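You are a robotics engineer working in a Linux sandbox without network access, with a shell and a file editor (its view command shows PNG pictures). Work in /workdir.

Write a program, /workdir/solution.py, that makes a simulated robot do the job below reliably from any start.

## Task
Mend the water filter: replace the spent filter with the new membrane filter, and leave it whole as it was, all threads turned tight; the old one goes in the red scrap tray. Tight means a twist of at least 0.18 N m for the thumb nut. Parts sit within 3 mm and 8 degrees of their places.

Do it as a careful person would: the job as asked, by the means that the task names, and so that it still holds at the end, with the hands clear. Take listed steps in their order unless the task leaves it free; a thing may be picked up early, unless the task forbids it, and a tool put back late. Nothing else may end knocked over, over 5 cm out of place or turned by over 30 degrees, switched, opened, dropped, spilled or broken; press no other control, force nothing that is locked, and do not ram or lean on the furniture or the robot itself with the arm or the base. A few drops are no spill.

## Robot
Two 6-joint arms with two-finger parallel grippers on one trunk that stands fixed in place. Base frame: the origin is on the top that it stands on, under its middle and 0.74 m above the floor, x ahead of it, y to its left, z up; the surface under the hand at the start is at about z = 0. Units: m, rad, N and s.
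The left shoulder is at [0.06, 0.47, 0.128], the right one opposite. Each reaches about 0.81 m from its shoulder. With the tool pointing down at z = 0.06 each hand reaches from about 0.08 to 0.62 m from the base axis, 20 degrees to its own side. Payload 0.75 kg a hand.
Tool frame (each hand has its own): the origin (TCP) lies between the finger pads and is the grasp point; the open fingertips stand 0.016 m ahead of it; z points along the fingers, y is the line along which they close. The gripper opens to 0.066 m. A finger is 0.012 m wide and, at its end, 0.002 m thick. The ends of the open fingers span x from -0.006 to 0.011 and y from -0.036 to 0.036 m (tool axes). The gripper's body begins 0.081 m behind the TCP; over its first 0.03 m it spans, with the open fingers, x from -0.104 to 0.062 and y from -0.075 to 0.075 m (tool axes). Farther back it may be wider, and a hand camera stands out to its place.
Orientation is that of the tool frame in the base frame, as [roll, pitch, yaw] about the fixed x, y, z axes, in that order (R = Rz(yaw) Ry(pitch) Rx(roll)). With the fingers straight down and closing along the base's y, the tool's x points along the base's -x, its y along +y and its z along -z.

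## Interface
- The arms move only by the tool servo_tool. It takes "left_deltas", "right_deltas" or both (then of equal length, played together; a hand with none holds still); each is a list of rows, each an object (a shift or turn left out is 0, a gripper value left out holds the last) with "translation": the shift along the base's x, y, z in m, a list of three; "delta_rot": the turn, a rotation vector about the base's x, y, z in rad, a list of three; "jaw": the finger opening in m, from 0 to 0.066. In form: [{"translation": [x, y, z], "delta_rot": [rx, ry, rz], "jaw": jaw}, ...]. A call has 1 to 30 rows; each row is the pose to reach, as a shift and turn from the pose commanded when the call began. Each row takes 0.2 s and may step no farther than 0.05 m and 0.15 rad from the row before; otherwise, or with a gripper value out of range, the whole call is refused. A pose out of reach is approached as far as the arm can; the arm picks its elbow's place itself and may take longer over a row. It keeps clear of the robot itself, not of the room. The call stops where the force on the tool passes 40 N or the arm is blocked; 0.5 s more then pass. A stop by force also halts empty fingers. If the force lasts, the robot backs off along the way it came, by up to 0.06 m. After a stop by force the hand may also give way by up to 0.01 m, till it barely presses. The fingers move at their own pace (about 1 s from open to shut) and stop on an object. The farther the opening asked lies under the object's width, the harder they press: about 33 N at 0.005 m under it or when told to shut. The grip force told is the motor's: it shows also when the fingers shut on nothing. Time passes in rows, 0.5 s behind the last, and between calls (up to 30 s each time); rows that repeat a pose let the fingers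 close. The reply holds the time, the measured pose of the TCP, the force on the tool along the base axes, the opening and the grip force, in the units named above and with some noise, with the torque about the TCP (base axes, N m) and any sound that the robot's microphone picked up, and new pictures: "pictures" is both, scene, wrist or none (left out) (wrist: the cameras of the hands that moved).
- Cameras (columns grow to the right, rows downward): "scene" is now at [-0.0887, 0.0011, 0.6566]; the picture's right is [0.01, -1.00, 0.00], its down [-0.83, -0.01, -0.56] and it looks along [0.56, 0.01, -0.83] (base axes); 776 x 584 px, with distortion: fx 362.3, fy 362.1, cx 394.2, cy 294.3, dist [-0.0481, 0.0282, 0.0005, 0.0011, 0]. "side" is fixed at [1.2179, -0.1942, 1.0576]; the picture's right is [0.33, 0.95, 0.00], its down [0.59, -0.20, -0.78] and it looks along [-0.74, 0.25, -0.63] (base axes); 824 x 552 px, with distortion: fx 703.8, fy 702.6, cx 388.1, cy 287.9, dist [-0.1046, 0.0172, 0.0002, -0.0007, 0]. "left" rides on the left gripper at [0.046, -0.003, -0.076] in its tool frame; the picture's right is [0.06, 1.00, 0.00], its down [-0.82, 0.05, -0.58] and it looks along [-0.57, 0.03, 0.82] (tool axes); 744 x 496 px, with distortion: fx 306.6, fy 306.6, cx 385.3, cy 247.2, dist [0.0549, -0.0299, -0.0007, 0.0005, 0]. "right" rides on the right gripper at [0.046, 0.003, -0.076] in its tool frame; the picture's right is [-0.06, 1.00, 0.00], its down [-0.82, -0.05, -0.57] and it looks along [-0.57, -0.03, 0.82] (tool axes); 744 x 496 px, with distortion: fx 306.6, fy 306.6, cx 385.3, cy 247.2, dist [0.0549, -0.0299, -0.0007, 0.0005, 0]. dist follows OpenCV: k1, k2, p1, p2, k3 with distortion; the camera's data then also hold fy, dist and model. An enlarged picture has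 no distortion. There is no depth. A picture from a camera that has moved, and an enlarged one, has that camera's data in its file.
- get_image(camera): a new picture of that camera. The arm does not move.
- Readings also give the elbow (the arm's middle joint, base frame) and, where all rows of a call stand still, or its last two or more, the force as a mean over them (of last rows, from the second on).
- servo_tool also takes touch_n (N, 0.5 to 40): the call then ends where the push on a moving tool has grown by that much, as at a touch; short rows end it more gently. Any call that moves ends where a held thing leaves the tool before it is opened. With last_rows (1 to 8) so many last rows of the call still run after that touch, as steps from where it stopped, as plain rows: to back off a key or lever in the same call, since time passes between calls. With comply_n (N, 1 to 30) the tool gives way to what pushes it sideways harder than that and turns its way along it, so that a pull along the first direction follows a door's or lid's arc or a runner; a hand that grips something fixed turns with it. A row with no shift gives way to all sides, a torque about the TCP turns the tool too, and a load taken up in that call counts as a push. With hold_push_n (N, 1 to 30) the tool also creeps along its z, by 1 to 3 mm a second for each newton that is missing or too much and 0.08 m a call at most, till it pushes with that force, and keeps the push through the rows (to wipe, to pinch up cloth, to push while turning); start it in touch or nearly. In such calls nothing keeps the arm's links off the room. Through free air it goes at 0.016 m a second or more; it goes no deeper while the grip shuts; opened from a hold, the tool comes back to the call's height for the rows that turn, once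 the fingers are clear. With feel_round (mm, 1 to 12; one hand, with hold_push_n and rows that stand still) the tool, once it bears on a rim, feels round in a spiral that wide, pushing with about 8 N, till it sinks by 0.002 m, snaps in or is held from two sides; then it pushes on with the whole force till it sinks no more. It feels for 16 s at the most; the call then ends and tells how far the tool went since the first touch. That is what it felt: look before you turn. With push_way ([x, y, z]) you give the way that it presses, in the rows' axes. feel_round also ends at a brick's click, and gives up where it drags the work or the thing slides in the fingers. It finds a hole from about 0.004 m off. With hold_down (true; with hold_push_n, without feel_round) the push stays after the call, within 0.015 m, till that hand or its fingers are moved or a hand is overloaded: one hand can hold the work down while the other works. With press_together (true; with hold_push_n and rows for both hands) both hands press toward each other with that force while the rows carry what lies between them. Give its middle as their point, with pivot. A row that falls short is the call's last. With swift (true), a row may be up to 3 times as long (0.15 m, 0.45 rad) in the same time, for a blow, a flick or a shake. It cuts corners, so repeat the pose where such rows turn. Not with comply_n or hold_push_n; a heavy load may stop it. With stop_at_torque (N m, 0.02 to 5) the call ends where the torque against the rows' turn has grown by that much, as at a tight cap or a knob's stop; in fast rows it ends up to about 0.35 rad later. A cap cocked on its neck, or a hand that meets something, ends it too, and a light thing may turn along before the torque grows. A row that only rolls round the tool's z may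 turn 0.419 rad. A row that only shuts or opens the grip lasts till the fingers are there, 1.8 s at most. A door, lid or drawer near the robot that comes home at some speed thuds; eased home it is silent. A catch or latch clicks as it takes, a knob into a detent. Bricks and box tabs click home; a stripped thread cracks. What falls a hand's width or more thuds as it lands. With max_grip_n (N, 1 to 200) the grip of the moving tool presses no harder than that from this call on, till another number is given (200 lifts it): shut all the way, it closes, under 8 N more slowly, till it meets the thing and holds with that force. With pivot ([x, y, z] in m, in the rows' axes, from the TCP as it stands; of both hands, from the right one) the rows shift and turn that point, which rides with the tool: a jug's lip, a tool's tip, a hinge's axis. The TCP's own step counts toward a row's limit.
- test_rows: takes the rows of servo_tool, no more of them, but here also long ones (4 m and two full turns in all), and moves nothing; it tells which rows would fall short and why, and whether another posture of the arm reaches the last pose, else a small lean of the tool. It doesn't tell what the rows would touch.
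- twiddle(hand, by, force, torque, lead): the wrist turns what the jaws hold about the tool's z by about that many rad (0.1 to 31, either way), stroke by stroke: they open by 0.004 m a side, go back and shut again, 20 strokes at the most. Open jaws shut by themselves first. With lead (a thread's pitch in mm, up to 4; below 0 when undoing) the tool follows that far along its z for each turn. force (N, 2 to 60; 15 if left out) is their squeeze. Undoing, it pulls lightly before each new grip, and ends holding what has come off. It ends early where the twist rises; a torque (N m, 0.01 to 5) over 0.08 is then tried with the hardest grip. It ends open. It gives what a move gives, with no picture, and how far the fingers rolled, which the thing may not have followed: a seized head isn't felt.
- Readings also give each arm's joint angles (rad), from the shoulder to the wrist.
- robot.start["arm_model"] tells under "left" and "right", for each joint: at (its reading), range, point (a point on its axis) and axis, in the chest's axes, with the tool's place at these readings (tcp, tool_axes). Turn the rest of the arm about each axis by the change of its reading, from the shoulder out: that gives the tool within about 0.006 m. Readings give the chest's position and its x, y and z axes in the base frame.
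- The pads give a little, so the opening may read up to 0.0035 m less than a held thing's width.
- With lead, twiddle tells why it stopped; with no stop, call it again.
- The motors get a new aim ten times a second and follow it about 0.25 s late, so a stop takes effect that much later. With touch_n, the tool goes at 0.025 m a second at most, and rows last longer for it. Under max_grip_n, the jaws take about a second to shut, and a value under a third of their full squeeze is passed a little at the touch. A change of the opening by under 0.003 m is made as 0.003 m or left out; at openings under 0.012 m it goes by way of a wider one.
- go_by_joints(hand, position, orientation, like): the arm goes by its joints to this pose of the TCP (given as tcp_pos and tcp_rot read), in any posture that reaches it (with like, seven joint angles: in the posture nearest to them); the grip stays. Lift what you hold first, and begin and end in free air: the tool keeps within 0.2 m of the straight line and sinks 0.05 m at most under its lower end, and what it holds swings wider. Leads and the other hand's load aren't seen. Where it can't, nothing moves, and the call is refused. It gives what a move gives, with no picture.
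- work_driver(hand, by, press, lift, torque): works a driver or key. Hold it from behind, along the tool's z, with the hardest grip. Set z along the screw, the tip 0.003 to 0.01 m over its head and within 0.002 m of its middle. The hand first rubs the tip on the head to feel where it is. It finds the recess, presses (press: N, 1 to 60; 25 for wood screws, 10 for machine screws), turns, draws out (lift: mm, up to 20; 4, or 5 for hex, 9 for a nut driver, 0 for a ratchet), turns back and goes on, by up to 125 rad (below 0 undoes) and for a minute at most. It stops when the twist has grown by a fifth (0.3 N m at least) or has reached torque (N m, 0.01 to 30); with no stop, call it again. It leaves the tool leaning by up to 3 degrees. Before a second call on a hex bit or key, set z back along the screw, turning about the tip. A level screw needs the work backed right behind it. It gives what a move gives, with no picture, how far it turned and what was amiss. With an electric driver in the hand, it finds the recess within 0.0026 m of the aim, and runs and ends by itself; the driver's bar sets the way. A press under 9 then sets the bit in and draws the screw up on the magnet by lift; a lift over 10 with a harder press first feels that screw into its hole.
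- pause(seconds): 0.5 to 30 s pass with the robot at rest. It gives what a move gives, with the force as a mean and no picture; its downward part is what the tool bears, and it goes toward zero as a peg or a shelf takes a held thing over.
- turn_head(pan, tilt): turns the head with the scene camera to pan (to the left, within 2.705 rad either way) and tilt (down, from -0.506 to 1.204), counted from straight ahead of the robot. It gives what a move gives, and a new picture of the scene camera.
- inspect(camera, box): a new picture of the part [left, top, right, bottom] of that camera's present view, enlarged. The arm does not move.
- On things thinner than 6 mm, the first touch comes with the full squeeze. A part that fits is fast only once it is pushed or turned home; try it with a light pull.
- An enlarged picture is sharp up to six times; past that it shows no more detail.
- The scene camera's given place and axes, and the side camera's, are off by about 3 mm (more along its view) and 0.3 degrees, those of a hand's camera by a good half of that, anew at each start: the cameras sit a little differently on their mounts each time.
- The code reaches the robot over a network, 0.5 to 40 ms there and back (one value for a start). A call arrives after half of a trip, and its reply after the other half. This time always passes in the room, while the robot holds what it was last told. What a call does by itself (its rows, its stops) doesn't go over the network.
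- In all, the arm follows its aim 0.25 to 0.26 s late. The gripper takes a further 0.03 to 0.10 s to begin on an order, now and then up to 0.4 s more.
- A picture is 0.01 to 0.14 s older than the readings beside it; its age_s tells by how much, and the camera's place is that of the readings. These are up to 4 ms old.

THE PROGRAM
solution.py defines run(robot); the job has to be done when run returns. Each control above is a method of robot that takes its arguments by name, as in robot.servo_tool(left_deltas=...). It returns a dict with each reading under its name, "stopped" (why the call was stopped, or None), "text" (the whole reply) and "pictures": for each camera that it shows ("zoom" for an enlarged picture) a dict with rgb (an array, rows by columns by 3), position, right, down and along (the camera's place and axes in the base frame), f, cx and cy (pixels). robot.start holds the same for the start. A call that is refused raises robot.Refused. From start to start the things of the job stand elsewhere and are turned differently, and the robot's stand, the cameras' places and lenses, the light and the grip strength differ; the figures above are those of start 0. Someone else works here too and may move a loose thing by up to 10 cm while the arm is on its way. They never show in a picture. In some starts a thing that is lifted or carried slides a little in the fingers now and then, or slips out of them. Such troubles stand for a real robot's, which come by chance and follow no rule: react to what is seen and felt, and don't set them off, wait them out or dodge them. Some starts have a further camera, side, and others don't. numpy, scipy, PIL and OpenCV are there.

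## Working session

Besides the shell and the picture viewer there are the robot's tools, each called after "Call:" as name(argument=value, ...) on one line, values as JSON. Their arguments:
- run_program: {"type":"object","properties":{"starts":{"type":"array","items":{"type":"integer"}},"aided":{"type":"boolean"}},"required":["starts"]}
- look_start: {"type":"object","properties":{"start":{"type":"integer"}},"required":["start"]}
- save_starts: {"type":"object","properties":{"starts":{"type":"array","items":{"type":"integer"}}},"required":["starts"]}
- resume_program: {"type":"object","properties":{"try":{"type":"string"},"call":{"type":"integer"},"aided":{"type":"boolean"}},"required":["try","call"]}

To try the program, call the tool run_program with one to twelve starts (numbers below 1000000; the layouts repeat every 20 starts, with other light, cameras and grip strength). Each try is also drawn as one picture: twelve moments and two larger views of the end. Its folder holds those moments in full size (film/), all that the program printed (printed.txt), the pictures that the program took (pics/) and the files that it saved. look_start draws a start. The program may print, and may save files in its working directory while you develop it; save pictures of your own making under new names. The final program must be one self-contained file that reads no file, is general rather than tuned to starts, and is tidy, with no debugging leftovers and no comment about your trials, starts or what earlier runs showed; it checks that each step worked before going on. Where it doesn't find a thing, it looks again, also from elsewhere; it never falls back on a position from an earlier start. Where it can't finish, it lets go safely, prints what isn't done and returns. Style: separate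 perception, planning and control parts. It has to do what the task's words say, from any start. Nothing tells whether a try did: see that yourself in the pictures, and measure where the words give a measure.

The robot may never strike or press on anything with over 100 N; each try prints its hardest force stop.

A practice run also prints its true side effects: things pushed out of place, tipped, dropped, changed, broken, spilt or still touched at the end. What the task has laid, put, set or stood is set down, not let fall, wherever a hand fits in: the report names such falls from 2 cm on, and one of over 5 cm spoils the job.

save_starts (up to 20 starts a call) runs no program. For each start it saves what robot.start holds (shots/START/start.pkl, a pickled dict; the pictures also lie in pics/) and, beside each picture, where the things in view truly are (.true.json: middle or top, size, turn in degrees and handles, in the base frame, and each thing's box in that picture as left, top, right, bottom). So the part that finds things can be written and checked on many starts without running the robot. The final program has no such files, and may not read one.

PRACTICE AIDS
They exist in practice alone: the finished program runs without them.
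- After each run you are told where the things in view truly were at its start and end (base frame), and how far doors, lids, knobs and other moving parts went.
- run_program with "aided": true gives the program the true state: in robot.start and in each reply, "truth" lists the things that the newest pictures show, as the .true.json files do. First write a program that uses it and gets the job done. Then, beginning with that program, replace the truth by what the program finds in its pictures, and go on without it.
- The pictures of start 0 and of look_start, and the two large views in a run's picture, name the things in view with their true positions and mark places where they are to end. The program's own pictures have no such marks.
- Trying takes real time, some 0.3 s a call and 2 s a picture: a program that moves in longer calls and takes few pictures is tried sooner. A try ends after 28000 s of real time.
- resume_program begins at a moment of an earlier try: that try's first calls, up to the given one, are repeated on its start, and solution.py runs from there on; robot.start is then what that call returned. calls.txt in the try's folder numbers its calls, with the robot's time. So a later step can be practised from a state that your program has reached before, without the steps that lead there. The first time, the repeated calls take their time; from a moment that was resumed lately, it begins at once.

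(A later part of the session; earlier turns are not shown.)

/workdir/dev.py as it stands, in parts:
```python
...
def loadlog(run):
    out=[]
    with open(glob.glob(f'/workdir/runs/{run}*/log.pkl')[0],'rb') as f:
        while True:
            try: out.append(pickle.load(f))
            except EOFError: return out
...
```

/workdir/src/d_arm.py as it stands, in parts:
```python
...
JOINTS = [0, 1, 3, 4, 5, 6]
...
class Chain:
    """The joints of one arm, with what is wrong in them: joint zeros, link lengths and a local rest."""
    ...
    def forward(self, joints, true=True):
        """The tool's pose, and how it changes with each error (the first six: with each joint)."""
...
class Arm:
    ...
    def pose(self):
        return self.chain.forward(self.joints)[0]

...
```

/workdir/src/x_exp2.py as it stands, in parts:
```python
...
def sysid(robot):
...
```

Call:
run_program(starts=[0,1,2,3], aided=true)

```text
start 0: the program ran to its end; ended at 40 s after 38 calls; force stops 0; side effects: filter nut1 is still touched; picture: runs/006_start0/film.png
truly, at the start (base frame, m): sediment filter middle [0.32, 0.09, 0.098], turned -90.0 degrees; carbon filter middle [0.32, 0.027, 0.098], turned -90.0 degrees; new membrane filter middle [0.31, -0.265, 0.084], turned -90.0 degrees; polishing filter middle [0.32, -0.099, 0.098], turned -90.0 degrees; clamp bar middle [0.32, -0.005, 0.153], turned -90.0 degrees; thumb nut middle [0.32, 0.145, 0.166], turned -90.0 degrees; pipe link middle [0.32, 0.058, 0.175], turned -90.0 degrees; thumb nut middle [0.32, -0.155, 0.166], turned -90.0 degrees; pipe link middle [0.32, -0.068, 0.175], turned -90.0 degrees; spent filter middle [0.32, -0.036, 0.098], turned -90.0 degrees; filter scrap top [0.31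, 0.263, 0.013], turned -90.0 degrees; filter rack middle [0.32, -0.005, 0.093], turned -90.0 degrees; blue kit board middle [0.31, -0.005, 0.012], turned -90.0 degrees; red scrap tray middle [0.31, 0.263, 0.027], turned -90.0 degrees; filter leaflet middle [0.583, 0.344, 0.133], turned -91.0 degrees
truly, at the end (base frame, m): sediment filter middle [0.32, 0.083, 0.102], turned -90.0 degrees; carbon filter middle [0.319, 0.02, 0.106], turned -90.0 degrees; new membrane filter middle [0.31, -0.265, 0.084], turned -90.0 degrees; polishing filter middle [0.319, -0.106, 0.114], turned -90.0 degrees; clamp bar middle [0.319, -0.009, 0.163], turned -90.0 degrees; thumb nut middle [0.32, 0.142, 0.167], turned -90.0 degrees; pipe link middle [0.32, 0.056, 0.181], turned -90.0 degrees; thumb nut middle [0.319, -0.157, 0.187], turned 109.0 degrees; pipe link middle [0.319, -0.07, 0.189], turned -90.0 degrees; spent filter middle [0.319, -0.043, 0.11], turned -90.0 degrees; filter scrap top [0.31, 0.263, 0.013], turned -90.0 degrees; filter rack middle [0.319, -0.012, 0.103], turned -90.0 degrees; blue kit board middle [0.31, -0.005, 0.012], turned -90.0 degrees; red scrap tray middle [0.31, 0.263, 0.027], turned -90.0 degrees; filter leaflet middle [0.583, 0.344, 0.133], turned -91.0 degrees
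  look 2 innov [0.3 -7.5 4.1][0.4 3.6 -1.1] 0.79 715 at [277.3 -94.0 320.2] [-4.0 -0.3 -57.2]
  look 4 innov [1.2 0.7 0.3][0.1 0.1 0.0] 0.78 665 at [320.6 -156.0 239.1] [-5.5 -0.4 -57.0]
  look 6 innov [0.3 -0.2 -0.2][-0.1 0.2 -0.4] 0.91 695 at [320.5 -157.0 238.8] [-5.5 -0.3 -57.0]
  look 8 innov [-0.1 0.1 0.1][0.2 -0.0 0.5] 0.95 865 at [320.6 -157.6 239.3] [-5.5 -0.1 -57.0]
  look 10 innov [0.2 -0.2 -0.3][-0.0 -0.0 0.2] 0.82 697 at [320.3 -157.4 239.3] [-5.2 -0.0 -57.1]
  look 12 innov [0.0 -0.3 0.2][0.0 0.1 0.2] 0.82 464 at [320.1 -157.6 239.9] [-5.3 -0.3 -57.0]
fix #17 t=17 [0.6 -0.1 1.4][0.2 0.0 -0.1] lag [139.7 259.1 -793.3 67.3 577.3 -1872.6] F [ 2.3  4.4 -1.2] T [-0.27  0.09 -0.07] w 0.036 0.0
  look 18 innov [-0.6 -0.4 -0.3][0.0 0.1 -0.2] 0.86 470 at [320.0 -155.3 201.5] [0.0 0.1 -57.3]
fix #23 t=22 [0.9 1.3 -1.9][-0.3 -0.0 -0.2] lag [135.1 242.1 -850.5 74.0 645.4 -1883.3] F [2.4 3.  0.6] T [-0.23  0.11 -0.03] w 0.036 0.1
  look 24 innov [0.0 -0.1 0.1][0.0 0.0 0.0] 0.85 515 at [321.0 -154.1 177.2] [0.1 -0.4 -57.3]
stroke 0 #27 t=27 w 0.0288 0.0288 [177.3 178.1 180.6] [-1.6 -148.2] F [-10.2 -10.7 -21.9] [ 0.21 -0.47 -0.05]
fix #31 t=33 [1.1 1.3 -3.8][-0.4 0.2 -0.2] lag [136.3 238.9 -848.9 71.9 642.3 -1841.5] F [10.  12.2  3.3] T [-0.08  0.18 -0.02] w 0.0358 0.1
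stroke 1 #34 t=39 w 0.028 0.028 [176.5 177.3 182.4] [-6.0 -147.7] F [ -8.6  -6.5 -23.6] [ 0.2  -0.42 -0.04]
  look 35 innov [-0.7 1.1 -0.0][-0.1 0.0 -0.0] 0.47 294 at [313.6 -151.7 182.3] [-0.8 -1.0 -57.3]
   truth [('thumb nut', [0.32, 0.146, 0.166], -91.0, 1), ('thumb nut', [0.312, -0.154, 0.172], 109.0, 1)]
  look 37 innov [-1.3 1.1 0.4][-0.0 -0.1 -0.0] 0.48 315 at [319.5 -155.1 197.7] [-0.6 -0.8 -57.3]
   truth [('thumb nut', [0.32, 0.142, 0.167], -90.0, 3), ('thumb nut', [0.319, -0.157, 0.187], 109.0, 3)]
real 180.82206225395203

start 1: the program crashed; ended at 98 s after 74 calls; force stops 0; side effects: none; picture: runs/006_start1/film.png
truly, at the start (base frame, m): sediment filter middle [0.27, 0.09, 0.098], turned -90.0 degrees; carbon filter middle [0.27, 0.027, 0.098], turned -90.0 degrees; new membrane filter middle [0.26, -0.265, 0.084], turned -90.0 degrees; polishing filter middle [0.27, -0.099, 0.098], turned -90.0 degrees; clamp bar middle [0.27, -0.005, 0.153], turned -90.0 degrees; thumb nut middle [0.27, 0.145, 0.166], turned -90.0 degrees; pipe link middle [0.27, 0.058, 0.175], turned -90.0 degrees; thumb nut middle [0.27, -0.155, 0.166], turned -90.0 degrees; pipe link middle [0.27, -0.068, 0.175], turned -90.0 degrees; spent filter middle [0.27, -0.036, 0.098], turned -90.0 degrees; filter scrap top [0.26, 0.263, 0.013], turned -90.0 degrees; filter rack middle [0.27, -0.005, 0.093], turned -90.0 degrees; blue kit board middle [0.26, -0.005, 0.012], turned -90.0 degrees; red scrap tray middle [0.26, 0.263, 0.027], turned -90.0 degrees; filter leaflet middle [0.535, 0.318, 0.133], turned -91.0 degrees
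truly, at the end (base frame, m): sediment filter middle [0.272, 0.105, 0.098], turned -89.0 degrees; carbon filter middle [0.272, 0.042, 0.098], turned -89.0 degrees; new membrane filter middle [0.26, -0.265, 0.084], turned -90.0 degrees; polishing filter middle [0.273, -0.085, 0.098], turned -89.0 degrees; clamp bar middle [0.272, 0.01, 0.153], turned -90.0 degrees; thumb nut middle [0.271, 0.16, 0.166], turned -90.0 degrees; pipe link middle [0.272, 0.073, 0.175], turned -89.0 degrees; thumb nut middle [0.274, -0.14, 0.171], turned -128.0 degrees; pipe link middle [0.273, -0.053, 0.175], turned -89.0 degrees; spent filter middle [0.273, -0.022, 0.098], turned -89.0 degrees; filter scrap top [0.26, 0.263, 0.013], turned -90.0 degrees; filter rack middle [0.273, 0.01, 0.093], turned -89.0 degrees; blue kit board middle [0.26, -0.005, 0.012], turned -90.0 degrees; red scrap tray middle [0.26, 0.263, 0.027], turned -90.0 degrees; filter leaflet middle [0.535, 0.318, 0.133], turned -91.0 degrees
umb nut', [0.27, 0.142, 0.166], -91.0, 0), ('thumb nut', [0.263, -0.158, 0.172], 174.0, 0)]
fix #54 t=70 [-0.0 -0.4 0.5][-0.0 0.0 -0.6] lag [64.7 359.6 -995.0 51.5 609.0 -1840.5] F [-0.5 -1.7 -1.9] T [-0.22  0.07  0.04] w 0.036 0.0
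stroke 4 #57 t=76 w 0.0271 0.0251 [184.4 188.7 187.6] [-1.7 -149.7] F [ -8.7  -8.6 -22.6] [ 0.23 -0.43 -0.02]
fix #61 t=82 [-5.6 3.9 4.8][1.2 0.3 0.0] lag [54.6 369.9 -990.0 35.6 608.6 -1827.0] F [-12.    0.1   5.7] T [-0.31  0.35  0.08] w 0.0373 4.8
stroke 5 #64 t=87 w 0.0281 0.0281 [189.7 189.5 189.5] [-3.2 -146.6] F [-10.9  -2.9 -15.3] [ 0.54 -0.21  0.03]
  look 65 innov [0.9 -1.4 0.0][0.0 0.4 -0.1] 0.57 367 at [268.2 -153.3 189.9] [-0.9 0.7 -57.3]
   truth [('thumb nut', [0.279, 0.153, 0.169], -92.0, 4), ('thumb nut', [0.269, -0.147, 0.174], -93.0, 4)]
fix #69 t=94 [5.3 -2.9 -1.7][-0.7 -0.5 -1.0] lag [72.7 354.0 -987.8 65.6 603.4 -1846.4] F [0.2 1.7 4.3] T [ 0.07  0.04 -0.01] w 0.036 0.1
   #71 servo_tool: stopped in row 4 (right hand): the held thing left the tool; the commanded pose is now the measured one ['stopped in row 4 (right hand): the held thing left the tool; the commanded pose is now the measured one']
stroke 6 #72 t=98 w 0.0205 0.0 [183.2 183.0 190.5] [11.9 -160.5] F [-4.8 -5.2 -6.8] [ 0.31 -0.23  0.02]
  look 73 innov [-4.0 -0.6 0.1][-0.0 -0.6 0.0] 0.75 361 at [278.2 -166.3 190.9] [1.8 -2.7 -57.2]
   truth [('thumb nut', [0.271, 0.16, 0.166], -90.0, 0), ('thumb nut', [0.274, -0.14, 0.171], -128.0, 0)]
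Traceback (most recent call last):
  File "solution.py", line 858, in run
    (sysid if s in(2,3) else nut)(robot)
    ~~~~~~~~~~~~~~~~~~~~~~~~~~~~~^^^^^^^
  File "solution.py", line 853, in nut
    go(upright(a.pose[2,3]+0.02)); look(a,B,learn=False); truth(robot,'thumb nut')
    ~~^^^^^^^^^^^^^^^^^^^^^^^^^^^
  File "solution.py", line 823, in go
    a.read(robot.servo_tool(right_deltas=a.rows(aims+aims[-1:])))
           ~~~~~~~~~~~~~~~~^^^^^^^^^^^^^^^^^^^^^^^^^^^^^^^^^^^^^
  File "solution.py", line 766, in call
    r=getattr(s._r,name)(**kw); s.n+=1
Refused: row 1 steps farther than a row can; nothing moved

start 2: the program ran to its end; ended at 107 s after 107 calls; force stops 0; side effects: none; picture: runs/006_start2/film.png
truly, at the start (base frame, m): sediment filter middle [0.32, 0.09, 0.098], turned -90.0 degrees; carbon filter middle [0.32, 0.027, 0.098], turned -90.0 degrees; new membrane filter middle [0.31, -0.265, 0.084], turned -90.0 degrees; polishing filter middle [0.32, -0.099, 0.098], turned -90.0 degrees; clamp bar middle [0.32, -0.005, 0.153], turned -90.0 degrees; thumb nut middle [0.32, 0.145, 0.166], turned -90.0 degrees; pipe link middle [0.32, 0.058, 0.175], turned -90.0 degrees; thumb nut middle [0.32, -0.155, 0.166], turned -90.0 degrees; pipe link middle [0.32, -0.068, 0.175], turned -90.0 degrees; spent filter middle [0.32, -0.036, 0.098], turned -90.0 degrees; filter scrap top [0.31, 0.263, 0.013], turned -90.0 degrees; filter rack middle [0.32, -0.005, 0.093], turned -90.0 degrees; blue kit board middle [0.31, -0.005, 0.012], turned -90.0 degrees; red scrap tray middle [0.31, 0.263, 0.027], turned -90.0 degrees; filter leaflet middle [0.565, 0.325, 0.133], turned -90.0 degrees
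truly, at the end (base frame, m): sediment filter middle [0.32, 0.09, 0.098], turned -90.0 degrees; carbon filter middle [0.32, 0.027, 0.098], turned -90.0 degrees; new membrane filter middle [0.31, -0.265, 0.084], turned -90.0 degrees; polishing filter middle [0.32, -0.099, 0.098], turned -90.0 degrees; clamp bar middle [0.32, -0.005, 0.153], turned -90.0 degrees; thumb nut middle [0.32, 0.145, 0.166], turned -90.0 degrees; pipe link middle [0.32, 0.058, 0.175], turned -90.0 degrees; thumb nut middle [0.32, -0.155, 0.166], turned -90.0 degrees; pipe link middle [0.32, -0.068, 0.175], turned -90.0 degrees; spent filter middle [0.32, -0.036, 0.098], turned -90.0 degrees; filter scrap top [0.31, 0.263, 0.013], turned -90.0 degrees; red scrap tray middle [0.31, 0.263, 0.027], turned -90.0 degrees; filter rack middle [0.32, -0.005, 0.093], turned -90.0 degrees; blue kit board middle [0.31, -0.005, 0.012], turned -90.0 degrees; filter leaflet middle [0.565, 0.325, 0.133], turned -90.0 degrees
   #1 test_rows: None ['every row is in reach']
every row is in reach
0.07, 0.01]
right_grip_width: 0.0661
right_gripper_force: 0.0
right_joint angles: [1.054, 0.412, 0.0, 0.684, 0.0, 2.058, 1.058]
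right_elbow: [0.1457, -0.3181, 0.3791]
chest position: [0.0001, 0.0, 0.1281]
chest axes: [[1.0, 0.0, 0.0], [0.0, 1.0, 0.0], [0.0, 0.0, 1.0]]
head pan, tilt: [-0.047, 0.993]
real 280.01628708839417

start 3: the program ran to its end; ended at 103 s after 107 calls; force stops 0; side effects: none; picture: runs/006_start3/film.png
truly, at the start (base frame, m): sediment filter middle [0.32, 0.09, 0.098], turned -90.0 degrees; carbon filter middle [0.32, 0.027, 0.098], turned -90.0 degrees; new membrane filter middle [0.31, -0.265, 0.084], turned -90.0 degrees; polishing filter middle [0.32, -0.099, 0.098], turned -90.0 degrees; clamp bar middle [0.32, -0.005, 0.153], turned -90.0 degrees; thumb nut middle [0.32, 0.145, 0.166], turned -90.0 degrees; pipe link middle [0.32, 0.058, 0.175], turned -90.0 degrees; thumb nut middle [0.32, -0.155, 0.166], turned -90.0 degrees; pipe link middle [0.32, -0.068, 0.175], turned -90.0 degrees; spent filter middle [0.32, -0.036, 0.098], turned -90.0 degrees; filter scrap top [0.31, 0.263, 0.013], turned -90.0 degrees; filter rack middle [0.32, -0.005, 0.093], turned -90.0 degrees; blue kit board middle [0.31, -0.005, 0.012], turned -90.0 degrees; red scrap tray middle [0.31, 0.263, 0.027], turned -90.0 degrees; filter leaflet middle [0.576, 0.331, 0.133], turned -92.0 degrees
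truly, at the end (base frame, m): sediment filter middle [0.32, 0.09, 0.098], turned -90.0 degrees; carbon filter middle [0.32, 0.027, 0.098], turned -90.0 degrees; new membrane filter middle [0.31, -0.265, 0.084], turned -90.0 degrees; polishing filter middle [0.32, -0.099, 0.098], turned -90.0 degrees; clamp bar middle [0.32, -0.005, 0.153], turned -90.0 degrees; thumb nut middle [0.32, 0.145, 0.166], turned -90.0 degrees; pipe link middle [0.32, 0.058, 0.175], turned -90.0 degrees; thumb nut middle [0.32, -0.155, 0.166], turned -90.0 degrees; pipe link middle [0.32, -0.068, 0.175], turned -90.0 degrees; spent filter middle [0.32, -0.036, 0.098], turned -90.0 degrees; filter scrap top [0.31, 0.263, 0.013], turned -90.0 degrees; red scrap tray middle [0.31, 0.263, 0.027], turned -90.0 degrees; filter rack middle [0.32, -0.005, 0.093], turned -90.0 degrees; blue kit board middle [0.31, -0.005, 0.012], turned -90.0 degrees; filter leaflet middle [0.576, 0.331, 0.133], turned -92.0 degrees
   #1 test_rows: None ['every row is in reach']
every row is in reach
0.11, 0.01]
right_grip_width: 0.066
right_gripper_force: 0.1
right_joint angles: [1.058, 0.449, 0.0, 0.625, -0.002, 2.079, 1.054]
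right_elbow: [0.1502, -0.31, 0.372]
chest position: [0.0001, 0.0003, 0.1281]
chest axes: [[1.0, 0.0, 0.0], [0.0, 1.0, 0.0], [0.0, 0.0, 1.0]]
head pan, tilt: [-0.147, 1.0]
real 271.0568552017212
```

```bash
cd /workdir; export OMP_NUM_THREADS=1; cat > t6.py <<'E'
from dev import *
import sys
S=pickle.load(open(f'runs/{sys.argv[1]}/sysid.pkl','rb'))
def f(v): return ' '.join('%6.1f'%(x*1e3) for x in v)
for k,(tag,t,la,lq,ra,rq,lf,rf) in enumerate(S):
    if k<int(sys.argv[2]) or k>int(sys.argv[3]): continue
    print('%-7s'%tag,'%5.1f'%t,'| R cmd',f(ra-S[0][4]),'| lag',f(ra-rq),'| L lag',f(la-lq))
E
python3 t6.py 006_start2 0 44
```

```text
start     3.3 | R cmd    0.0    0.0    0.0    0.0    0.0    0.0 | lag   -4.1  -37.2    0.5    1.4   -2.9   -7.4 | L lag   -2.6  -38.9    3.4   -0.4   -3.9   -1.8
ramp      4.2 | R cmd    2.0    5.0    3.0    2.0    3.0    3.0 | lag   -0.4  -30.8   -2.9    4.0    2.9   -1.7 | L lag    0.3  -31.1   -0.3    1.3   -0.2    1.2
ramp      4.9 | R cmd    4.0   10.0    6.0    4.0    6.0    6.0 | lag    1.7  -25.7   -0.6    5.7    1.1    2.2 | L lag    2.1  -26.7   -4.3    4.1    2.1    5.1
ramp      5.7 | R cmd    6.0   15.0    9.0    6.0    9.0    9.0 | lag   -0.5  -20.7   -4.1    5.5    4.8   -1.4 | L lag    3.0  -20.9   -2.4    1.6    4.3    4.5
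ramp      6.5 | R cmd    8.0   20.0   12.0    8.0   12.0   12.0 | lag    1.4  -14.3   -4.4    2.1    4.9    0.4 | L lag    5.4  -16.5   -0.0    0.1    0.4    7.5
ramp      7.3 | R cmd   10.0   25.0   15.0   10.0   15.0   15.0 | lag    3.1  -10.5    0.3    2.3    3.7    2.7 | L lag    4.0  -11.4   -4.2   -1.5    3.6    4.8
ramp      8.1 | R cmd   12.0   30.0   18.0   12.0   18.0   18.0 | lag    2.1   -5.5   -3.7    3.4    6.6    0.5 | L lag    4.1   -5.6   -2.5    2.0    1.8    6.3
ramp      8.9 | R cmd   14.0   35.0   21.0   14.0   21.0   21.0 | lag    3.1   -1.7   -2.0    2.8    7.4    3.7 | L lag    1.6   -2.5   -3.2    3.1    3.6    4.8
ramp      9.6 | R cmd   16.0   40.0   24.0   16.0   24.0   24.0 | lag    0.5   -1.3   -4.5    3.8    7.0   -0.3 | L lag    2.9   -2.1   -4.5    1.6    2.7    7.3
ramp     10.3 | R cmd   14.0   35.0   21.0   14.0   21.0   21.0 | lag   -2.0   -6.9   -8.4    1.3    2.5   -4.0 | L lag    0.7   -7.3   -7.9   -1.3   -1.8    3.0
ramp     11.1 | R cmd   12.0   30.0   18.0   12.0   18.0   18.0 | lag   -1.6  -12.7   -9.8    1.0   -2.4   -4.7 | L lag   -1.5  -12.4   -7.7   -2.4   -5.9    0.8
ramp     11.8 | R cmd   10.0   25.0   15.0   10.0   15.0   15.0 | lag   -1.3  -16.7  -13.1   -0.6   -3.5   -5.2 | L lag   -2.6  -17.0  -10.3    0.2   -1.1   -0.9
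ramp     12.6 | R cmd    8.0   20.0   12.0    8.0   12.0   12.0 | lag   -0.9  -21.4  -15.5    0.2   -2.3    3.0 | L lag   -3.4  -22.7   -9.5   -2.1   -3.4   -3.0
ramp     13.4 | R cmd    6.0   15.0    9.0    6.0    9.0    9.0 | lag   -1.6  -27.0   -6.6   -2.1   -5.0    2.6 | L lag   -4.3  -27.7   -6.9    2.3   -7.0   -4.1
ramp     14.1 | R cmd    4.0   10.0    6.0    4.0    6.0    6.0 | lag   -3.6  -30.4  -10.2    1.8   -3.8   -1.1 | L lag   -5.1  -31.9   -9.0    2.2   -4.6   -5.7
ramp     14.9 | R cmd    2.0    5.0    3.0    2.0    3.0    3.0 | lag   -1.7  -35.1  -12.0   -0.8   -1.3   -0.2 | L lag   -4.2  -36.6   -8.4   -0.6   -6.0   -6.1
ramp     15.6 | R cmd    0.0    0.0    0.0    0.0    0.0    0.0 | lag   -2.4  -40.5   -7.9   -2.2   -5.0    0.2 | L lag   -3.5  -38.2  -11.0    1.9   -4.0   -8.1
ramp     16.5 | R cmd   -2.0   -5.0   -3.0   -2.0   -3.0   -3.0 | lag   -3.3  -44.0   -3.2    0.2   -7.0   -2.5 | L lag   -5.2  -37.3  -13.4    0.7   -3.9   -9.8
ramp     17.2 | R cmd   -4.0  -10.0   -6.0   -4.0   -6.0   -6.0 | lag   -3.2  -41.8   -6.3   -1.4   -3.8   -1.2 | L lag   -3.6  -37.5  -13.6   -0.8   -3.5    0.7
ramp     17.9 | R cmd   -6.0  -15.0   -9.0   -6.0   -9.0   -9.0 | lag   -3.7  -42.5   -7.3   -3.0   -5.9   -2.5 | L lag   -1.8  -40.2  -11.8   -2.8   -6.0    1.5
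ramp     18.8 | R cmd   -8.0  -20.0  -12.0   -8.0  -12.0  -12.0 | lag   -4.3  -40.9   -6.7    0.2   -8.3   -3.2 | L lag   -0.8  -40.6   -8.2   -5.2   -7.4    2.1
ramp     19.7 | R cmd   -6.0  -15.0   -9.0   -6.0   -9.0   -9.0 | lag   -1.6  -32.8   -5.8    2.7    0.8    0.6 | L lag    1.5  -32.6   -6.0   -3.5    2.6    3.7
ramp     20.4 | R cmd   -4.0  -10.0   -6.0   -4.0   -6.0   -6.0 | lag    0.4  -27.6   -5.5    4.5    3.7    3.6 | L lag    1.8  -28.4   -2.0   -1.1    1.6   -1.4
ramp     21.2 | R cmd   -2.0   -5.0   -3.0   -2.0   -3.0   -3.0 | lag    2.3  -22.9   -3.5    2.6    5.0    5.8 | L lag    1.7  -23.0   -2.7    1.3    3.4   -0.3
ramp     22.0 | R cmd    0.0    0.0    0.0    0.0    0.0    0.0 | lag    1.5  -17.9   -4.0    2.5    2.7    3.5 | L lag    1.3  -17.7   -1.5    2.1    2.8   -1.8
step     22.9 | R cmd   -5.7  -12.1   11.3   -9.8    3.6    8.2 | lag   -3.6  -29.6   -4.6   -2.0    5.4   -0.9 | L lag   -2.9  -30.1   -1.5   -3.5    5.9    5.6
hold     23.6 | R cmd   -5.7  -12.1   11.3   -9.8    3.6    8.2 | lag   -3.5  -29.0   -5.4   -2.0    5.5   -0.8 | L lag   -2.6  -30.1   -1.1   -3.8    2.7    4.0
step     24.5 | R cmd   -7.5  -26.7   -8.1    3.8    2.2  -12.6 | lag   -4.0  -35.9  -12.6    5.2    1.1   -5.0 | L lag   -3.4  -39.6  -11.7    1.6   -0.1   -7.2
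hold     25.2 | R cmd   -7.5  -26.7   -8.1    3.8    2.2  -12.6 | lag   -4.1  -34.0  -13.3    5.4    2.4   -5.1 | L lag   -3.4  -38.9   -8.6    1.9   -1.1   -3.3
step     26.0 | R cmd   -1.6   10.2   -2.8    3.2   16.8    6.6 | lag    1.1   -0.8   -6.1    2.0    5.3    3.8 | L lag    2.2   -3.8   -3.0   -0.6    0.0    5.4
hold     26.7 | R cmd   -1.6   10.2   -2.8    3.2   16.8    6.6 | lag    0.7   -1.9   -5.7    1.8    3.2    3.3 | L lag    1.8   -4.9   -2.7   -0.3   -2.7    4.2
step     27.5 | R cmd   -2.6  -18.8   -5.5    0.3   14.1    9.9 | lag   -0.9  -30.6   -8.8    1.7    0.4   -0.4 | L lag    0.8  -34.7   -4.4    2.2   -5.6    1.4
hold     28.2 | R cmd   -2.6  -18.8   -5.5    0.3   14.1    9.9 | lag   -1.1  -30.4   -8.4    1.7   -0.1   -0.8 | L lag    0.7  -33.3   -5.5    2.4   -3.6    1.3
step     29.0 | R cmd   -4.4   25.5   -1.0    4.7  -14.1  -14.2 | lag   -1.4   -0.3   -5.0    4.5   -3.2   -7.6 | L lag    0.5   -1.0   -0.4    1.4   -5.8    1.8
hold     29.7 | R cmd   -4.4   25.5   -1.0    4.7  -14.1  -14.2 | lag   -1.6   -1.2   -5.5    4.4   -1.9   -4.8 | L lag    0.5   -1.4   -1.5    1.4   -4.4    1.8
step     30.5 | R cmd   -7.2   23.1    6.5    8.4    5.2   -3.4 | lag   -4.7   -4.6    1.0    3.5    3.3    1.8 | L lag   -0.4   -3.8    1.4    0.9    2.9    2.1
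hold     31.2 | R cmd   -7.2   23.1    6.5    8.4    5.2   -3.4 | lag   -4.3   -5.1    1.0    3.2    2.6    1.1 | L lag   -0.1   -4.8    1.9    0.6    0.7    2.2
step     32.0 | R cmd    0.4    5.6   13.0   -1.5   14.1    4.1 | lag    2.7  -23.6   -0.9   -2.1    6.7    0.4 | L lag    7.3  -21.8   -0.4   -4.8    8.5    9.5
hold     32.7 | R cmd    0.4    5.6   13.0   -1.5   14.1    4.1 | lag    2.1  -23.1   -3.2   -1.0    6.7   -0.0 | L lag    5.8  -21.7   -1.6   -4.9    6.8   10.2
step     33.5 | R cmd    7.9   -0.1    6.9   -3.9    0.8  -10.2 | lag    3.0  -28.7   -9.4   -1.1   -5.2   -1.5 | L lag    6.0  -27.0   -7.6   -0.4   -1.1   -0.4
hold     34.2 | R cmd    7.9   -0.1    6.9   -3.9    0.8  -10.2 | lag    3.4  -28.5   -8.9   -2.3   -4.5   -1.2 | L lag    5.6  -27.0   -6.9   -0.3   -1.6    1.1
step     35.0 | R cmd   -9.6  -27.7    7.3   -1.0   14.3   12.1 | lag   -6.5  -34.8   -9.4    1.2    8.0    1.0 | L lag   -3.2  -43.8   -6.3    1.6    2.2    1.7
hold     35.7 | R cmd   -9.6  -27.7    7.3   -1.0   14.3   12.1 | lag   -6.3  -34.1   -9.3    1.0    7.3    0.2 | L lag   -3.1  -43.6   -5.7    1.6    1.5    1.9
step     36.5 | R cmd   -2.8   28.4    3.3    6.4   -3.3  -10.9 | lag    1.1    2.3  -12.2    2.5   -5.1   -1.4 | L lag    4.1   -6.6   -5.8    1.0   -3.3   -2.7
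hold     37.2 | R cmd   -2.8   28.4    3.3    6.4   -3.3  -10.9 | lag    0.8    1.0  -12.1    2.5   -3.8   -1.6 | L lag    3.8   -7.0   -5.4   -0.2   -2.0   -1.3
```

```bash
cd /workdir; export OMP_NUM_THREADS=1; python3 t6.py 006_start2 75 110; python3 - <<'E'
from dev import *
for run in('006_start2','006_start3'):
    S=pickle.load(open(f'runs/{run}/sysid.pkl','rb'))
    for h,i in(('L',2),('R',4)):
        for tag in('dither0','dither1'):
            a=np.array([s[i]-s[i+1] for s in S if s[0]==tag])*1e3; print(run,h,tag,a.mean(0),a.std(0))
        idx=[k for k,s in enumerate(S) if s[0]=='step']
        mv=np.array([S[k][i+1]-S[k-1][i+1] for k in idx])*1e3; lag=np.array([S[k+1][i]-S[k+1][i+1] for k in idx])*1e3; late=np.array([S[k+1][i+1]-S[k][i+1] for k in idx])*1e3
        print('  up  ',np.array([lag[mv[:,j]>3,j].mean() for j in range(6)]),np.array([lag[mv[:,j]>3,j].std() for j in range(6)]))
        print('  down',np.array([lag[mv[:,j]<-3,j].mean() for j in range(6)]),np.array([lag[mv[:,j]<-3,j].std() for j in range(6)]),'late',late.std(0))
E
```

```text
dither0  62.6 | R cmd    4.4   -6.4    2.1   -1.4    3.0   -6.2 | lag    2.2  -18.8   -6.3    0.9    0.2    0.8 | L lag   -0.1  -18.9   -9.9    0.9    3.0   -3.6
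dither1  65.0 | R cmd   -0.3    2.2    1.9    1.9    5.9   -3.9 | lag    0.3  -13.2   -9.0    3.0    0.9   -1.5 | L lag   -0.4  -11.6  -13.1   -0.3    5.1   -0.4
dither0  66.9 | R cmd   -3.5   -2.7    1.0    4.6    3.2    3.6 | lag   -0.2  -19.7   -9.1    2.4   -1.8    1.0 | L lag   -2.8  -20.1   -5.5    0.4   -3.6   -4.8
dither1  69.3 | R cmd    4.7   -5.8   -3.6   -0.8   -3.1    2.3 | lag   -3.6  -15.7  -11.3    3.0    4.6   -1.7 | L lag   -1.1  -14.7   -3.5    1.4    0.1    2.5
dither0  71.2 | R cmd    4.5   -8.7    0.3    1.8   -0.1    6.2 | lag    0.6  -20.0   -4.8    0.7    1.3    3.9 | L lag    0.6  -22.3   -7.9   -0.9    0.2    0.4
dither1  73.6 | R cmd    2.4    9.6   -5.8   -3.0   -6.5    4.9 | lag    1.2  -15.3   -9.3    1.6    2.6    1.2 | L lag    0.2  -15.2  -10.5   -0.5    4.5   -0.2
dither0  75.5 | R cmd    4.6  -12.2    4.3    2.3    6.1   -3.4 | lag   -0.6  -25.6   -3.4    2.9   -0.4   -0.1 | L lag    1.5  -26.0   -8.1    1.2    1.5    0.1
dither1  77.9 | R cmd    2.1   -6.6   -6.4    2.5   -6.9    3.0 | lag   -2.6  -20.4   -6.2    2.3    0.9   -4.1 | L lag    1.2  -17.2   -7.9    1.0   -0.8    2.2
dither0  79.8 | R cmd   -2.2   -0.3    5.9   -2.6   -0.5   -2.2 | lag    0.6  -16.2  -11.0   -0.1    2.5   -1.4 | L lag   -2.2  -17.4   -6.8    0.8    2.2   -2.0
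dither1  82.2 | R cmd   -3.1   -0.7   -4.8    3.0    1.7   -3.3 | lag    1.4  -20.1   -1.9    2.6   -0.6   -2.0 | L lag   -1.7  -17.2   -6.7    0.1    1.8    1.3
dither0  84.1 | R cmd    4.7   -3.9    2.6    2.3   -3.5   -7.3 | lag   -0.4  -23.3   -1.7    2.0   -2.9   -3.9 | L lag   -2.1  -20.2   -1.5   -0.7   -1.5   -5.8
dither1  86.5 | R cmd    3.9   11.4   -4.9   -3.5   -1.0    1.5 | lag    0.4  -22.0   -6.8    0.1    0.4    0.1 | L lag    0.1  -21.5   -3.4    0.5    1.3    0.1
dither0  88.4 | R cmd    4.9   11.6    7.3   -2.5    1.5   -1.0 | lag   -0.3  -23.2   -6.3    1.3    0.3   -1.1 | L lag    1.6  -20.7   -1.9   -1.1   -4.3    0.2
dither1  90.8 | R cmd   -2.7  -10.9   -5.0   -1.4   -6.2   -5.2 | lag   -0.1  -13.5   -3.8    0.2    1.7   -0.6 | L lag    1.1  -17.6   -4.9   -0.4   -0.8    2.4
dither0  92.7 | R cmd   -4.6    3.1   -0.1   -2.6    0.4   -1.1 | lag   -1.9  -19.7   -1.7    2.1   -4.1   -1.1 | L lag    0.7  -17.4   -7.9   -1.2   -0.1   -1.1
dither1  95.1 | R cmd    1.6   10.8   -2.2    1.5   -4.2    6.6 | lag   -2.7  -20.6   -0.6    3.1   -0.4   -0.8 | L lag   -0.7  -20.5   -4.5    1.6   -0.2   -1.9
roll     95.9 | R cmd    1.6   10.8   -2.2    1.5   -4.2  406.6 | lag   -2.7  -20.1   -1.2    2.9   -1.6    9.4 | L lag   -0.8  -20.6   -4.4   -1.4   -0.6   -3.5
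roll     96.7 | R cmd    1.6   10.8   -2.2    1.5   -4.2  806.6 | lag   -2.0  -20.8   -0.4    2.1   -2.9    8.0 | L lag   -0.5  -19.9   -5.2    1.6    0.9  -11.9
roll     97.4 | R cmd    1.6   10.8   -2.2    1.5   -4.2 1206.6 | lag   -1.8  -19.9   -1.9    1.6   -1.7    9.2 | L lag   -0.7  -19.9   -5.3   -0.4    0.7  -12.5
roll     98.2 | R cmd    1.6   10.8   -2.2    1.5   -4.2 1606.6 | lag   -1.7  -20.0   -3.0    1.6   -1.2   10.2 | L lag   -1.2  -19.4   -5.9   -0.4    1.2  -13.1
roll     99.0 | R cmd    1.6   10.8   -2.2    1.5   -4.2 2006.6 | lag   -1.4  -19.6   -3.9    1.4   -0.6    7.2 | L lag    0.0  -19.5   -5.7   -2.0    2.3   -1.9
roll     99.9 | R cmd    1.6   10.8   -2.2    1.5   -4.2 2406.6 | lag   -1.6  -20.3   -3.1    1.7   -1.7    1.9 | L lag    0.0  -19.1   -6.3   -0.3    0.4   -5.6
roll    100.8 | R cmd    1.6   10.8   -2.2    1.5   -4.2 2806.6 | lag   -1.4  -19.2   -4.5    1.3   -0.3    5.1 | L lag    0.1  -19.1   -6.3   -1.3    1.4   -5.5
roll    101.6 | R cmd    1.6   10.8   -2.2    1.5   -4.2 2406.6 | lag   -0.2  -19.8   -4.1    0.3   -1.3   -7.7 | L lag   -0.1  -19.3   -6.1   -0.1    1.7    6.4
roll    102.5 | R cmd    1.6   10.8   -2.2    1.5   -4.2 2006.6 | lag    0.4  -19.5   -4.8   -1.0   -0.5   -6.4 | L lag    0.1  -18.6   -7.0   -0.6    1.1    3.4
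roll    103.3 | R cmd    1.6   10.8   -2.2    1.5   -4.2 1606.6 | lag   -0.2  -19.2   -5.2    1.0   -0.1   -9.5 | L lag    1.0  -18.9   -6.3   -1.0    0.2    9.1
roll    104.1 | R cmd    1.6   10.8   -2.2    1.5   -4.2 1206.6 | lag    0.0  -19.7   -4.6   -0.1   -1.1  -13.1 | L lag    0.5  -19.0   -6.2   -1.6    0.2   12.6
roll    104.8 | R cmd    1.6   10.8   -2.2    1.5   -4.2  806.6 | lag    0.3  -19.6   -4.7   -0.5   -0.9   -8.3 | L lag    2.2  -19.7   -5.0   -0.0   -0.8    9.7
roll    105.8 | R cmd    1.6   10.8   -2.2    1.5   -4.2  406.6 | lag   -0.5  -19.6   -4.7    1.2   -0.9   -5.7 | L lag    1.7  -19.8   -4.6   -1.2   -0.9    4.0
roll    106.5 | R cmd    1.6   10.8   -2.2    1.5   -4.2    6.6 | lag   -0.0  -19.0   -5.4   -0.1   -0.3   -7.7 | L lag    1.2  -18.6   -6.2   -2.1   -1.6   14.5
006_start2 L dither0 [ -0.34 -20.36  -6.17  -0.08  -0.32  -2.08] [1.65 2.63 2.85 0.93 2.48 2.23]
006_start2 L dither1 [ -0.15 -16.94  -6.83   0.42   1.38   0.74] [0.95 2.96 3.28 0.78 2.16 1.49]
  up   [ 3.13 -3.65 -0.79  1.65  0.77  2.01] [1.99 2.45 1.37 2.07 2.35 2.52]
  down [ -2.74 -39.92 -12.66  -2.4   -2.74  -1.36] [1.24 3.48 5.4  2.33 1.94 2.56] late [0.54 0.65 1.21 0.89 1.39 1.23]
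006_start2 R dither0 [  0.   -20.82  -5.55   1.52  -0.63  -0.25] [1.12 2.8  3.14 0.94 2.05 2.12]
006_start2 R dither1 [ -0.71 -17.6   -6.11   1.97   1.27  -1.17] [1.82 3.32 3.52 1.15 1.59 1.47]
  up   [ 2.23 -1.11 -2.51  3.32  4.74  0.59] [1.58 1.22 1.57 1.59 1.97 1.99]
  down [ -2.9  -34.14 -12.3   -1.88  -2.61  -3.24] [1.86 1.5  4.6  2.57 2.66 2.65] late [0.7  0.72 1.4  1.21 1.86 1.36]
006_start3 L dither0 [ -0.52 -19.51  -5.74   0.48   0.27   0.79] [1.05 4.18 2.02 0.68 1.63 1.47]
006_start3 L dither1 [ -0.33 -18.1   -3.53   0.72   0.87   0.56] [1.24 2.14 3.9  0.81 2.42 2.32]
  up   [ 1.69 -3.36 -2.1   1.23  3.03  2.65] [1.8  1.04 3.11 1.85 3.31 1.98]
  down [ -3.59 -36.14 -11.4   -0.95  -3.09  -4.53] [1.28 1.33 2.13 2.44 2.41 2.61] late [1.19 0.72 1.19 1.02 1.77 1.01]
006_start3 R dither0 [ -1.25 -19.05  -7.39   1.15   0.36  -0.64] [1.17 3.39 2.17 0.48 0.83 1.7 ]
006_start3 R dither1 [ -0.32 -17.21  -7.08   0.95  -0.01   1.28] [1.13 2.05 2.59 0.4  1.2  1.95]
  up   [ 2.94 -0.53 -2.66  1.61  4.18  4.25] [1.22 0.15 2.9  2.72 2.43 2.91]
  down [ -1.91 -33.08 -11.27   0.22  -3.31  -4.51] [1.12 0.82 1.74 2.18 1.16 2.39] late [0.93 1.43 1.21 1.64 1.62 1.11]
```

```bash
cd /workdir; export OMP_NUM_THREADS=1; cut -c1-200 runs/006_start1/printed.txt | head -40; python3 - <<'E'
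from dev import *
log=loadlog('006_start0'); st=log[0][4]; h='right'
C=Chain(st['arm_model'][h],pose(st['chest position'],np.array(st['chest axes']).T))
for n,tag,name,kw,r in log[18:]:
    if name=='servo_tool':
        q=np.array(r[h+'_joint angles'])[JOINTS]; J=C.forward(q,False)[1][:,:6]
        w=np.r_[r[h+'_force'],r[h+'_torque']]
        print(n,r['clock'],r[h+'_tcp_pos'],r[h+'_force'],r[h+'_torque'],'tau',J.T@w,r[h+'_grip_width'])
print([t for t in log[0][4]['truth'] if t['name'] in('filter rack','clamp bar','thumb nut','pipe link','spent filter')])
E
```

```text
  look 2 innov [-4.7 5.2 4.8][3.4 1.2 -1.0] 0.87 905 at [273.4 -77.1 320.9] [-1.4 2.7 -57.2]
  look 4 innov [-0.8 -0.2 0.3][-0.0 0.0 0.3] 0.85 895 at [265.3 -143.6 242.2] [-2.1 2.1 -57.2]
  look 6 innov [1.5 -3.3 0.2][-0.2 0.1 -0.1] 0.92 674 at [268.1 -148.9 241.9] [-2.4 1.7 -57.2]
  look 8 innov [-0.2 0.1 0.0][-0.0 0.2 0.4] 0.95 855 at [264.9 -148.5 242.3] [-2.6 2.0 -57.2]
  look 10 innov [-0.2 0.2 -0.2][0.1 -0.1 0.3] 0.86 898 at [266.4 -145.6 242.4] [-2.2 2.1 -57.2]
  look 12 innov [0.1 -0.3 0.4][-0.1 -0.0 -0.0] 0.88 562 at [268.8 -148.3 242.8] [-2.2 1.7 -57.2]
fix #17 t=17 [-0.0 -0.7 -0.8][-0.2 -0.2 -0.2] lag [61.8 365.5 -953.2 56.6 560.7 -1859.2] F [ 0.1 -0.9 -6.5] T [ 0.02 -0.09  0.08] w 0.036 0.0
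  look 18 innov [-0.3 0.1 -0.0][-0.0 -0.0 -0.0] 0.88 483 at [269.7 -156.2 199.5] [0.2 -0.4 -57.3]
fix #23 t=22 [-0.2 -0.7 -1.9][-0.4 0.1 -0.1] lag [63.3 353.3 -1011.5 54.1 625.1 -1863.1] F [-3.8 -5.9 -5.7] T [ 0.34 -0.21  0.01] w 0.036 0.1
  look 24 innov [-0.9 0.2 -0.8][-0.1 -0.0 0.2] 0.82 463 at [269.3 -156.0 176.8] [-0.1 -0.7 -57.3]
stroke 0 #27 t=28 w 0.0284 0.0284 [176.6 178.0 181.3] [-2.3 -150.8] F [ -7.8 -10.7 -21.5] [ 0.1  -0.37 -0.01]
fix #31 t=34 [0.7 0.9 -1.6][-0.4 0.2 -0.5] lag [64.0 347.8 -998.5 52.4 617.3 -1836.8] F [ 1.   3.5 -0.8] T [ 0.   -0.09  0.03] w 0.0363 0.0
stroke 1 #34 t=39 w 0.0284 0.0281 [178.5 179.6 183.3] [-3.7 -149.2] F [ -7.6  -7.2 -24.1] [ 0.24 -0.4   0.04]
  look 35 innov [0.6 -0.5 0.0][-0.0 0.2 -0.0] 0.54 343 at [267.0 -155.2 183.6] [-1.1 -0.6 -57.3]
   truth [('thumb nut', [0.27, 0.145, 0.166], -91.0, 1), ('thumb nut', [0.263, -0.154, 0.171], -150.0, 1)]
fix #39 t=46 [0.3 1.0 -1.1][-0.0 0.0 -0.7] lag [63.4 353.2 -999.8 51.4 620.0 -1844.1] F [4.9 7.3 1.6] T [-0.27  0.26  0.01] w 0.036 0.1
stroke 2 #42 t=52 w 0.0284 0.0281 [180.3 182.2 184.6] [-3.6 -150.0] F [ -8.   -6.7 -23.5] [ 0.18 -0.51 -0.04]
fix #46 t=58 [-0.2 -0.1 -0.1][0.2 -0.1 -0.2] lag [64.4 361.3 -1003.1 50.4 620.0 -1843.3] F [-1.8 -0.9 -2.9] T [-0.09  0.04  0.05] w 0.0363 0.7
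stroke 3 #49 t=64 w 0.0281 0.0281 [182.5 184.8 186.8] [-1.4 -151.0] F [ -7.4  -9.8 -23.8] [ 0.22 -0.49 -0.04]
  look 50 innov [0.6 -0.9 0.2][0.1 0.2 -0.1] 0.54 348 at [269.5 -157.2 187.2] [-0.5 -0.4 -57.3]
   truth [('thumb nut', [0.27, 0.142, 0.166], -91.0, 0), ('thumb nut', [0.263, -0.158, 0.172], 174.0, 0)]
fix #54 t=70 [-0.0 -0.4 0.5][-0.0 0.0 -0.6] lag [64.7 359.6 -995.0 51.5 609.0 -1840.5] F [-0.5 -1.7 -1.9] T [-0.22  0.07  0.04] w 0.036 0.0
stroke 4 #57 t=76 w 0.0271 0.0251 [184.4 188.7 187.6] [-1.7 -149.7] F [ -8.7  -8.6 -22.6] [ 0.23 -0.43 -0.02]
fix #61 t=82 [-5.6 3.9 4.8][1.2 0.3 0.0] lag [54.6 369.9 -990.0 35.6 608.6 -1827.0] F [-12.    0.1   5.7] T [-0.31  0.35  0.08] w 0.0373 4.8
stroke 5 #64 t=87 w 0.0281 0.0281 [189.7 189.5 189.5] [-3.2 -146.6] F [-10.9  -2.9 -15.3] [ 0.54 -0.21  0.03]
  look 65 innov [0.9 -1.4 0.0][0.0 0.4 -0.1] 0.57 367 at [268.2 -153.3 189.9] [-0.9 0.7 -57.3]
   truth [('thumb nut', [0.279, 0.153, 0.169], -92.0, 4), ('thumb nut', [0.269, -0.147, 0.174], -93.0, 4)]
fix #69 t=94 [5.3 -2.9 -1.7][-0.7 -0.5 -1.0] lag [72.7 354.0 -987.8 65.6 603.4 -1846.4] F [0.2 1.7 4.3] T [ 0.07  0.04 -0.01] w 0.036 0.1
   #71 servo_tool: stopped in row 4 (right hand): the held thing left the tool; the commanded pose is now the measured one ['stopped in row 4 (right hand): the held thing left the tool; the commanded 
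stroke 6 #72 t=98 w 0.0205 0.0 [183.2 183.0 190.5] [11.9 -160.5] F [-4.8 -5.2 -6.8] [ 0.31 -0.23  0.02]
  look 73 innov [-4.0 -0.6 0.1][-0.0 -0.6 0.0] 0.75 361 at [278.2 -166.3 190.9] [1.8 -2.7 -57.2]
   truth [('thumb nut', [0.271, 0.16, 0.166], -90.0, 0), ('thumb nut', [0.274, -0.14, 0.171], -128.0, 0)]
Traceback (most recent call last):
  File "solution.py", line 858, in run
    (sysid if s in(2,3) else nut)(robot)
    ~~~~~~~~~~~~~~~~~~~~~~~~~~~~~^^^^^^^
19 17.8 [0.321, -0.1511, 0.1745] [2.2, 1.6, 6.5] [-0.21, 0.18, -0.02] tau [-0.31 -2.28 -2.32 -0.23 -0.28  0.  ] 0.036
20 18.8 [0.3211, -0.1508, 0.1734] [-6.9, -10.9, -4.1] [0.27, -0.12, 0.0] tau [-0.64  0.82  4.03 -0.08  2.3   0.02] 0.036
21 19.7 [0.3218, -0.1503, 0.174] [-7.1, -11.9, -5.1] [0.26, -0.1, 0.02] tau [-0.82  1.21  4.55 -0.13  2.5  -0.  ] 0.036
22 20.6 [0.3223, -0.1492, 0.1741] [-2.2, -5.2, -1.7] [-0.2, 0.08, 0.03] tau [-0.63  0.66  2.02 -0.3   1.31 -0.05] 0.036
23 21.5 [0.3227, -0.1482, 0.1743] [2.4, 3.0, 0.6] [-0.23, 0.11, -0.03] tau [-0.02  0.18 -0.85 -0.08 -0.52  0.01] 0.036
25 22.5 [0.3224, -0.148, 0.1743] [0.0, 1.4, 0.1] [-0.21, -0.24, 0.01] tau [ 0.38  0.03 -0.27 -0.15 -0.2  -0.02] 0.0288
26 26.0 [0.323, -0.1485, 0.1752] [1.9, 0.5, 0.0] [-0.25, 0.14, -0.09] tau [-0.57  0.36 -0.08 -0.27 -0.02  0.07] 0.0288
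27 27.0 [0.3201, -0.148, 0.1775] [-10.2, -10.7, -21.9] [0.21, -0.47, -0.05] tau [0.46 7.89 9.55 0.41 2.52 0.08] 0.0288
28 27.9 [0.3217, -0.1488, 0.1752] [2.6, 4.1, 6.9] [-0.27, 0.37, -0.03] tau [ 0.21 -2.19 -2.77  0.11 -0.54  0.  ] 0.0288
29 28.8 [0.3234, -0.1458, 0.1752] [6.8, 8.1, 5.3] [-0.25, 0.15, -0.02] tau [-0.09 -1.43 -3.81 -0.22 -1.84 -0.  ] 0.0358
30 32.5 [0.3227, -0.1475, 0.1735] [1.7, 2.7, -1.2] [0.03, -0.12, 0.06] tau [ 0.22  0.55 -0.49 -0.02 -0.73 -0.05] 0.0358
31 33.4 [0.3227, -0.1484, 0.1734] [10.0, 12.2, 3.3] [-0.08, 0.18, -0.02] tau [-0.03 -0.48 -4.58 -0.09 -2.99  0.01] 0.0358
32 34.4 [0.3214, -0.1477, 0.1735] [8.6, 12.1, 4.3] [-0.28, 0.31, -0.06] tau [ 0.33 -0.7  -4.43  0.09 -2.57  0.03] 0.028
33 37.9 [0.3219, -0.1484, 0.1743] [5.0, 6.0, -0.3] [0.05, 0.22, -0.08] tau [-0.11  0.58 -1.68  0.14 -1.46  0.08] 0.028
34 38.8 [0.3158, -0.1475, 0.1793] [-8.6, -6.5, -23.6] [0.2, -0.42, -0.04] tau [1.06 8.76 9.08 0.7  1.69 0.06] 0.028
36 40.0 [0.3222, -0.1509, 0.1944] [-8.3, -6.5, -24.8] [0.04, -0.47, -0.02] tau [0.93 9.25 9.39 0.51 1.77 0.04] 0.028
[{'name': 'clamp bar', 'centre': [0.32, -0.005, 0.153], 'size': [0.336, 0.038, 0.009], 'yaw': -90.0, 'tilt': 0, 'foot_top_z': [0.148, 0.157]}, {'name': 'thumb nut', 'centre': [0.32, 0.145, 0.166], 'size': [0.03, 0.03, 0.017], 'yaw': -90.0, 'tilt': 0, 'foot_top_z': [0.157, 0.174]}, {'name': 'pipe link', 'centre': [0.32, 0.058, 0.175], 'size': [0.088, 0.025, 0.034], 'yaw': -90.0, 'tilt': 0, 'foot_top_z': [0.158, 0.192]}, {'name': 'thumb nut', 'centre': [0.32, -0.155, 0.166], 'size': [0.03, 0.03, 0.017], 'yaw': -90.0, 'tilt': 0, 'foot_top_z': [0.157, 0.174]}, {'name': 'pipe link', 'centre': [0.32, -0.068, 0.175], 'size': [0.088, 0.025, 0.034], 'yaw': -90.0, 'tilt': 0, 'foot_top_z': [0.158, 0.192]}, {'name': 'spent filter',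 'centre': [0.32, -0.036, 0.098], 'size': [0.048, 0.048, 0.149], 'yaw': -90.0, 'tilt': 0, 'foot_top_z': [0.023, 0.172]}, {'name': 'filter rack', 'centre': [0.32, -0.005, 0.093], 'size': [0.344, 0.092, 0.167], 'yaw': -90.0, 'tilt': 0, 'foot_top_z': [0.009, 0.176]}]
```

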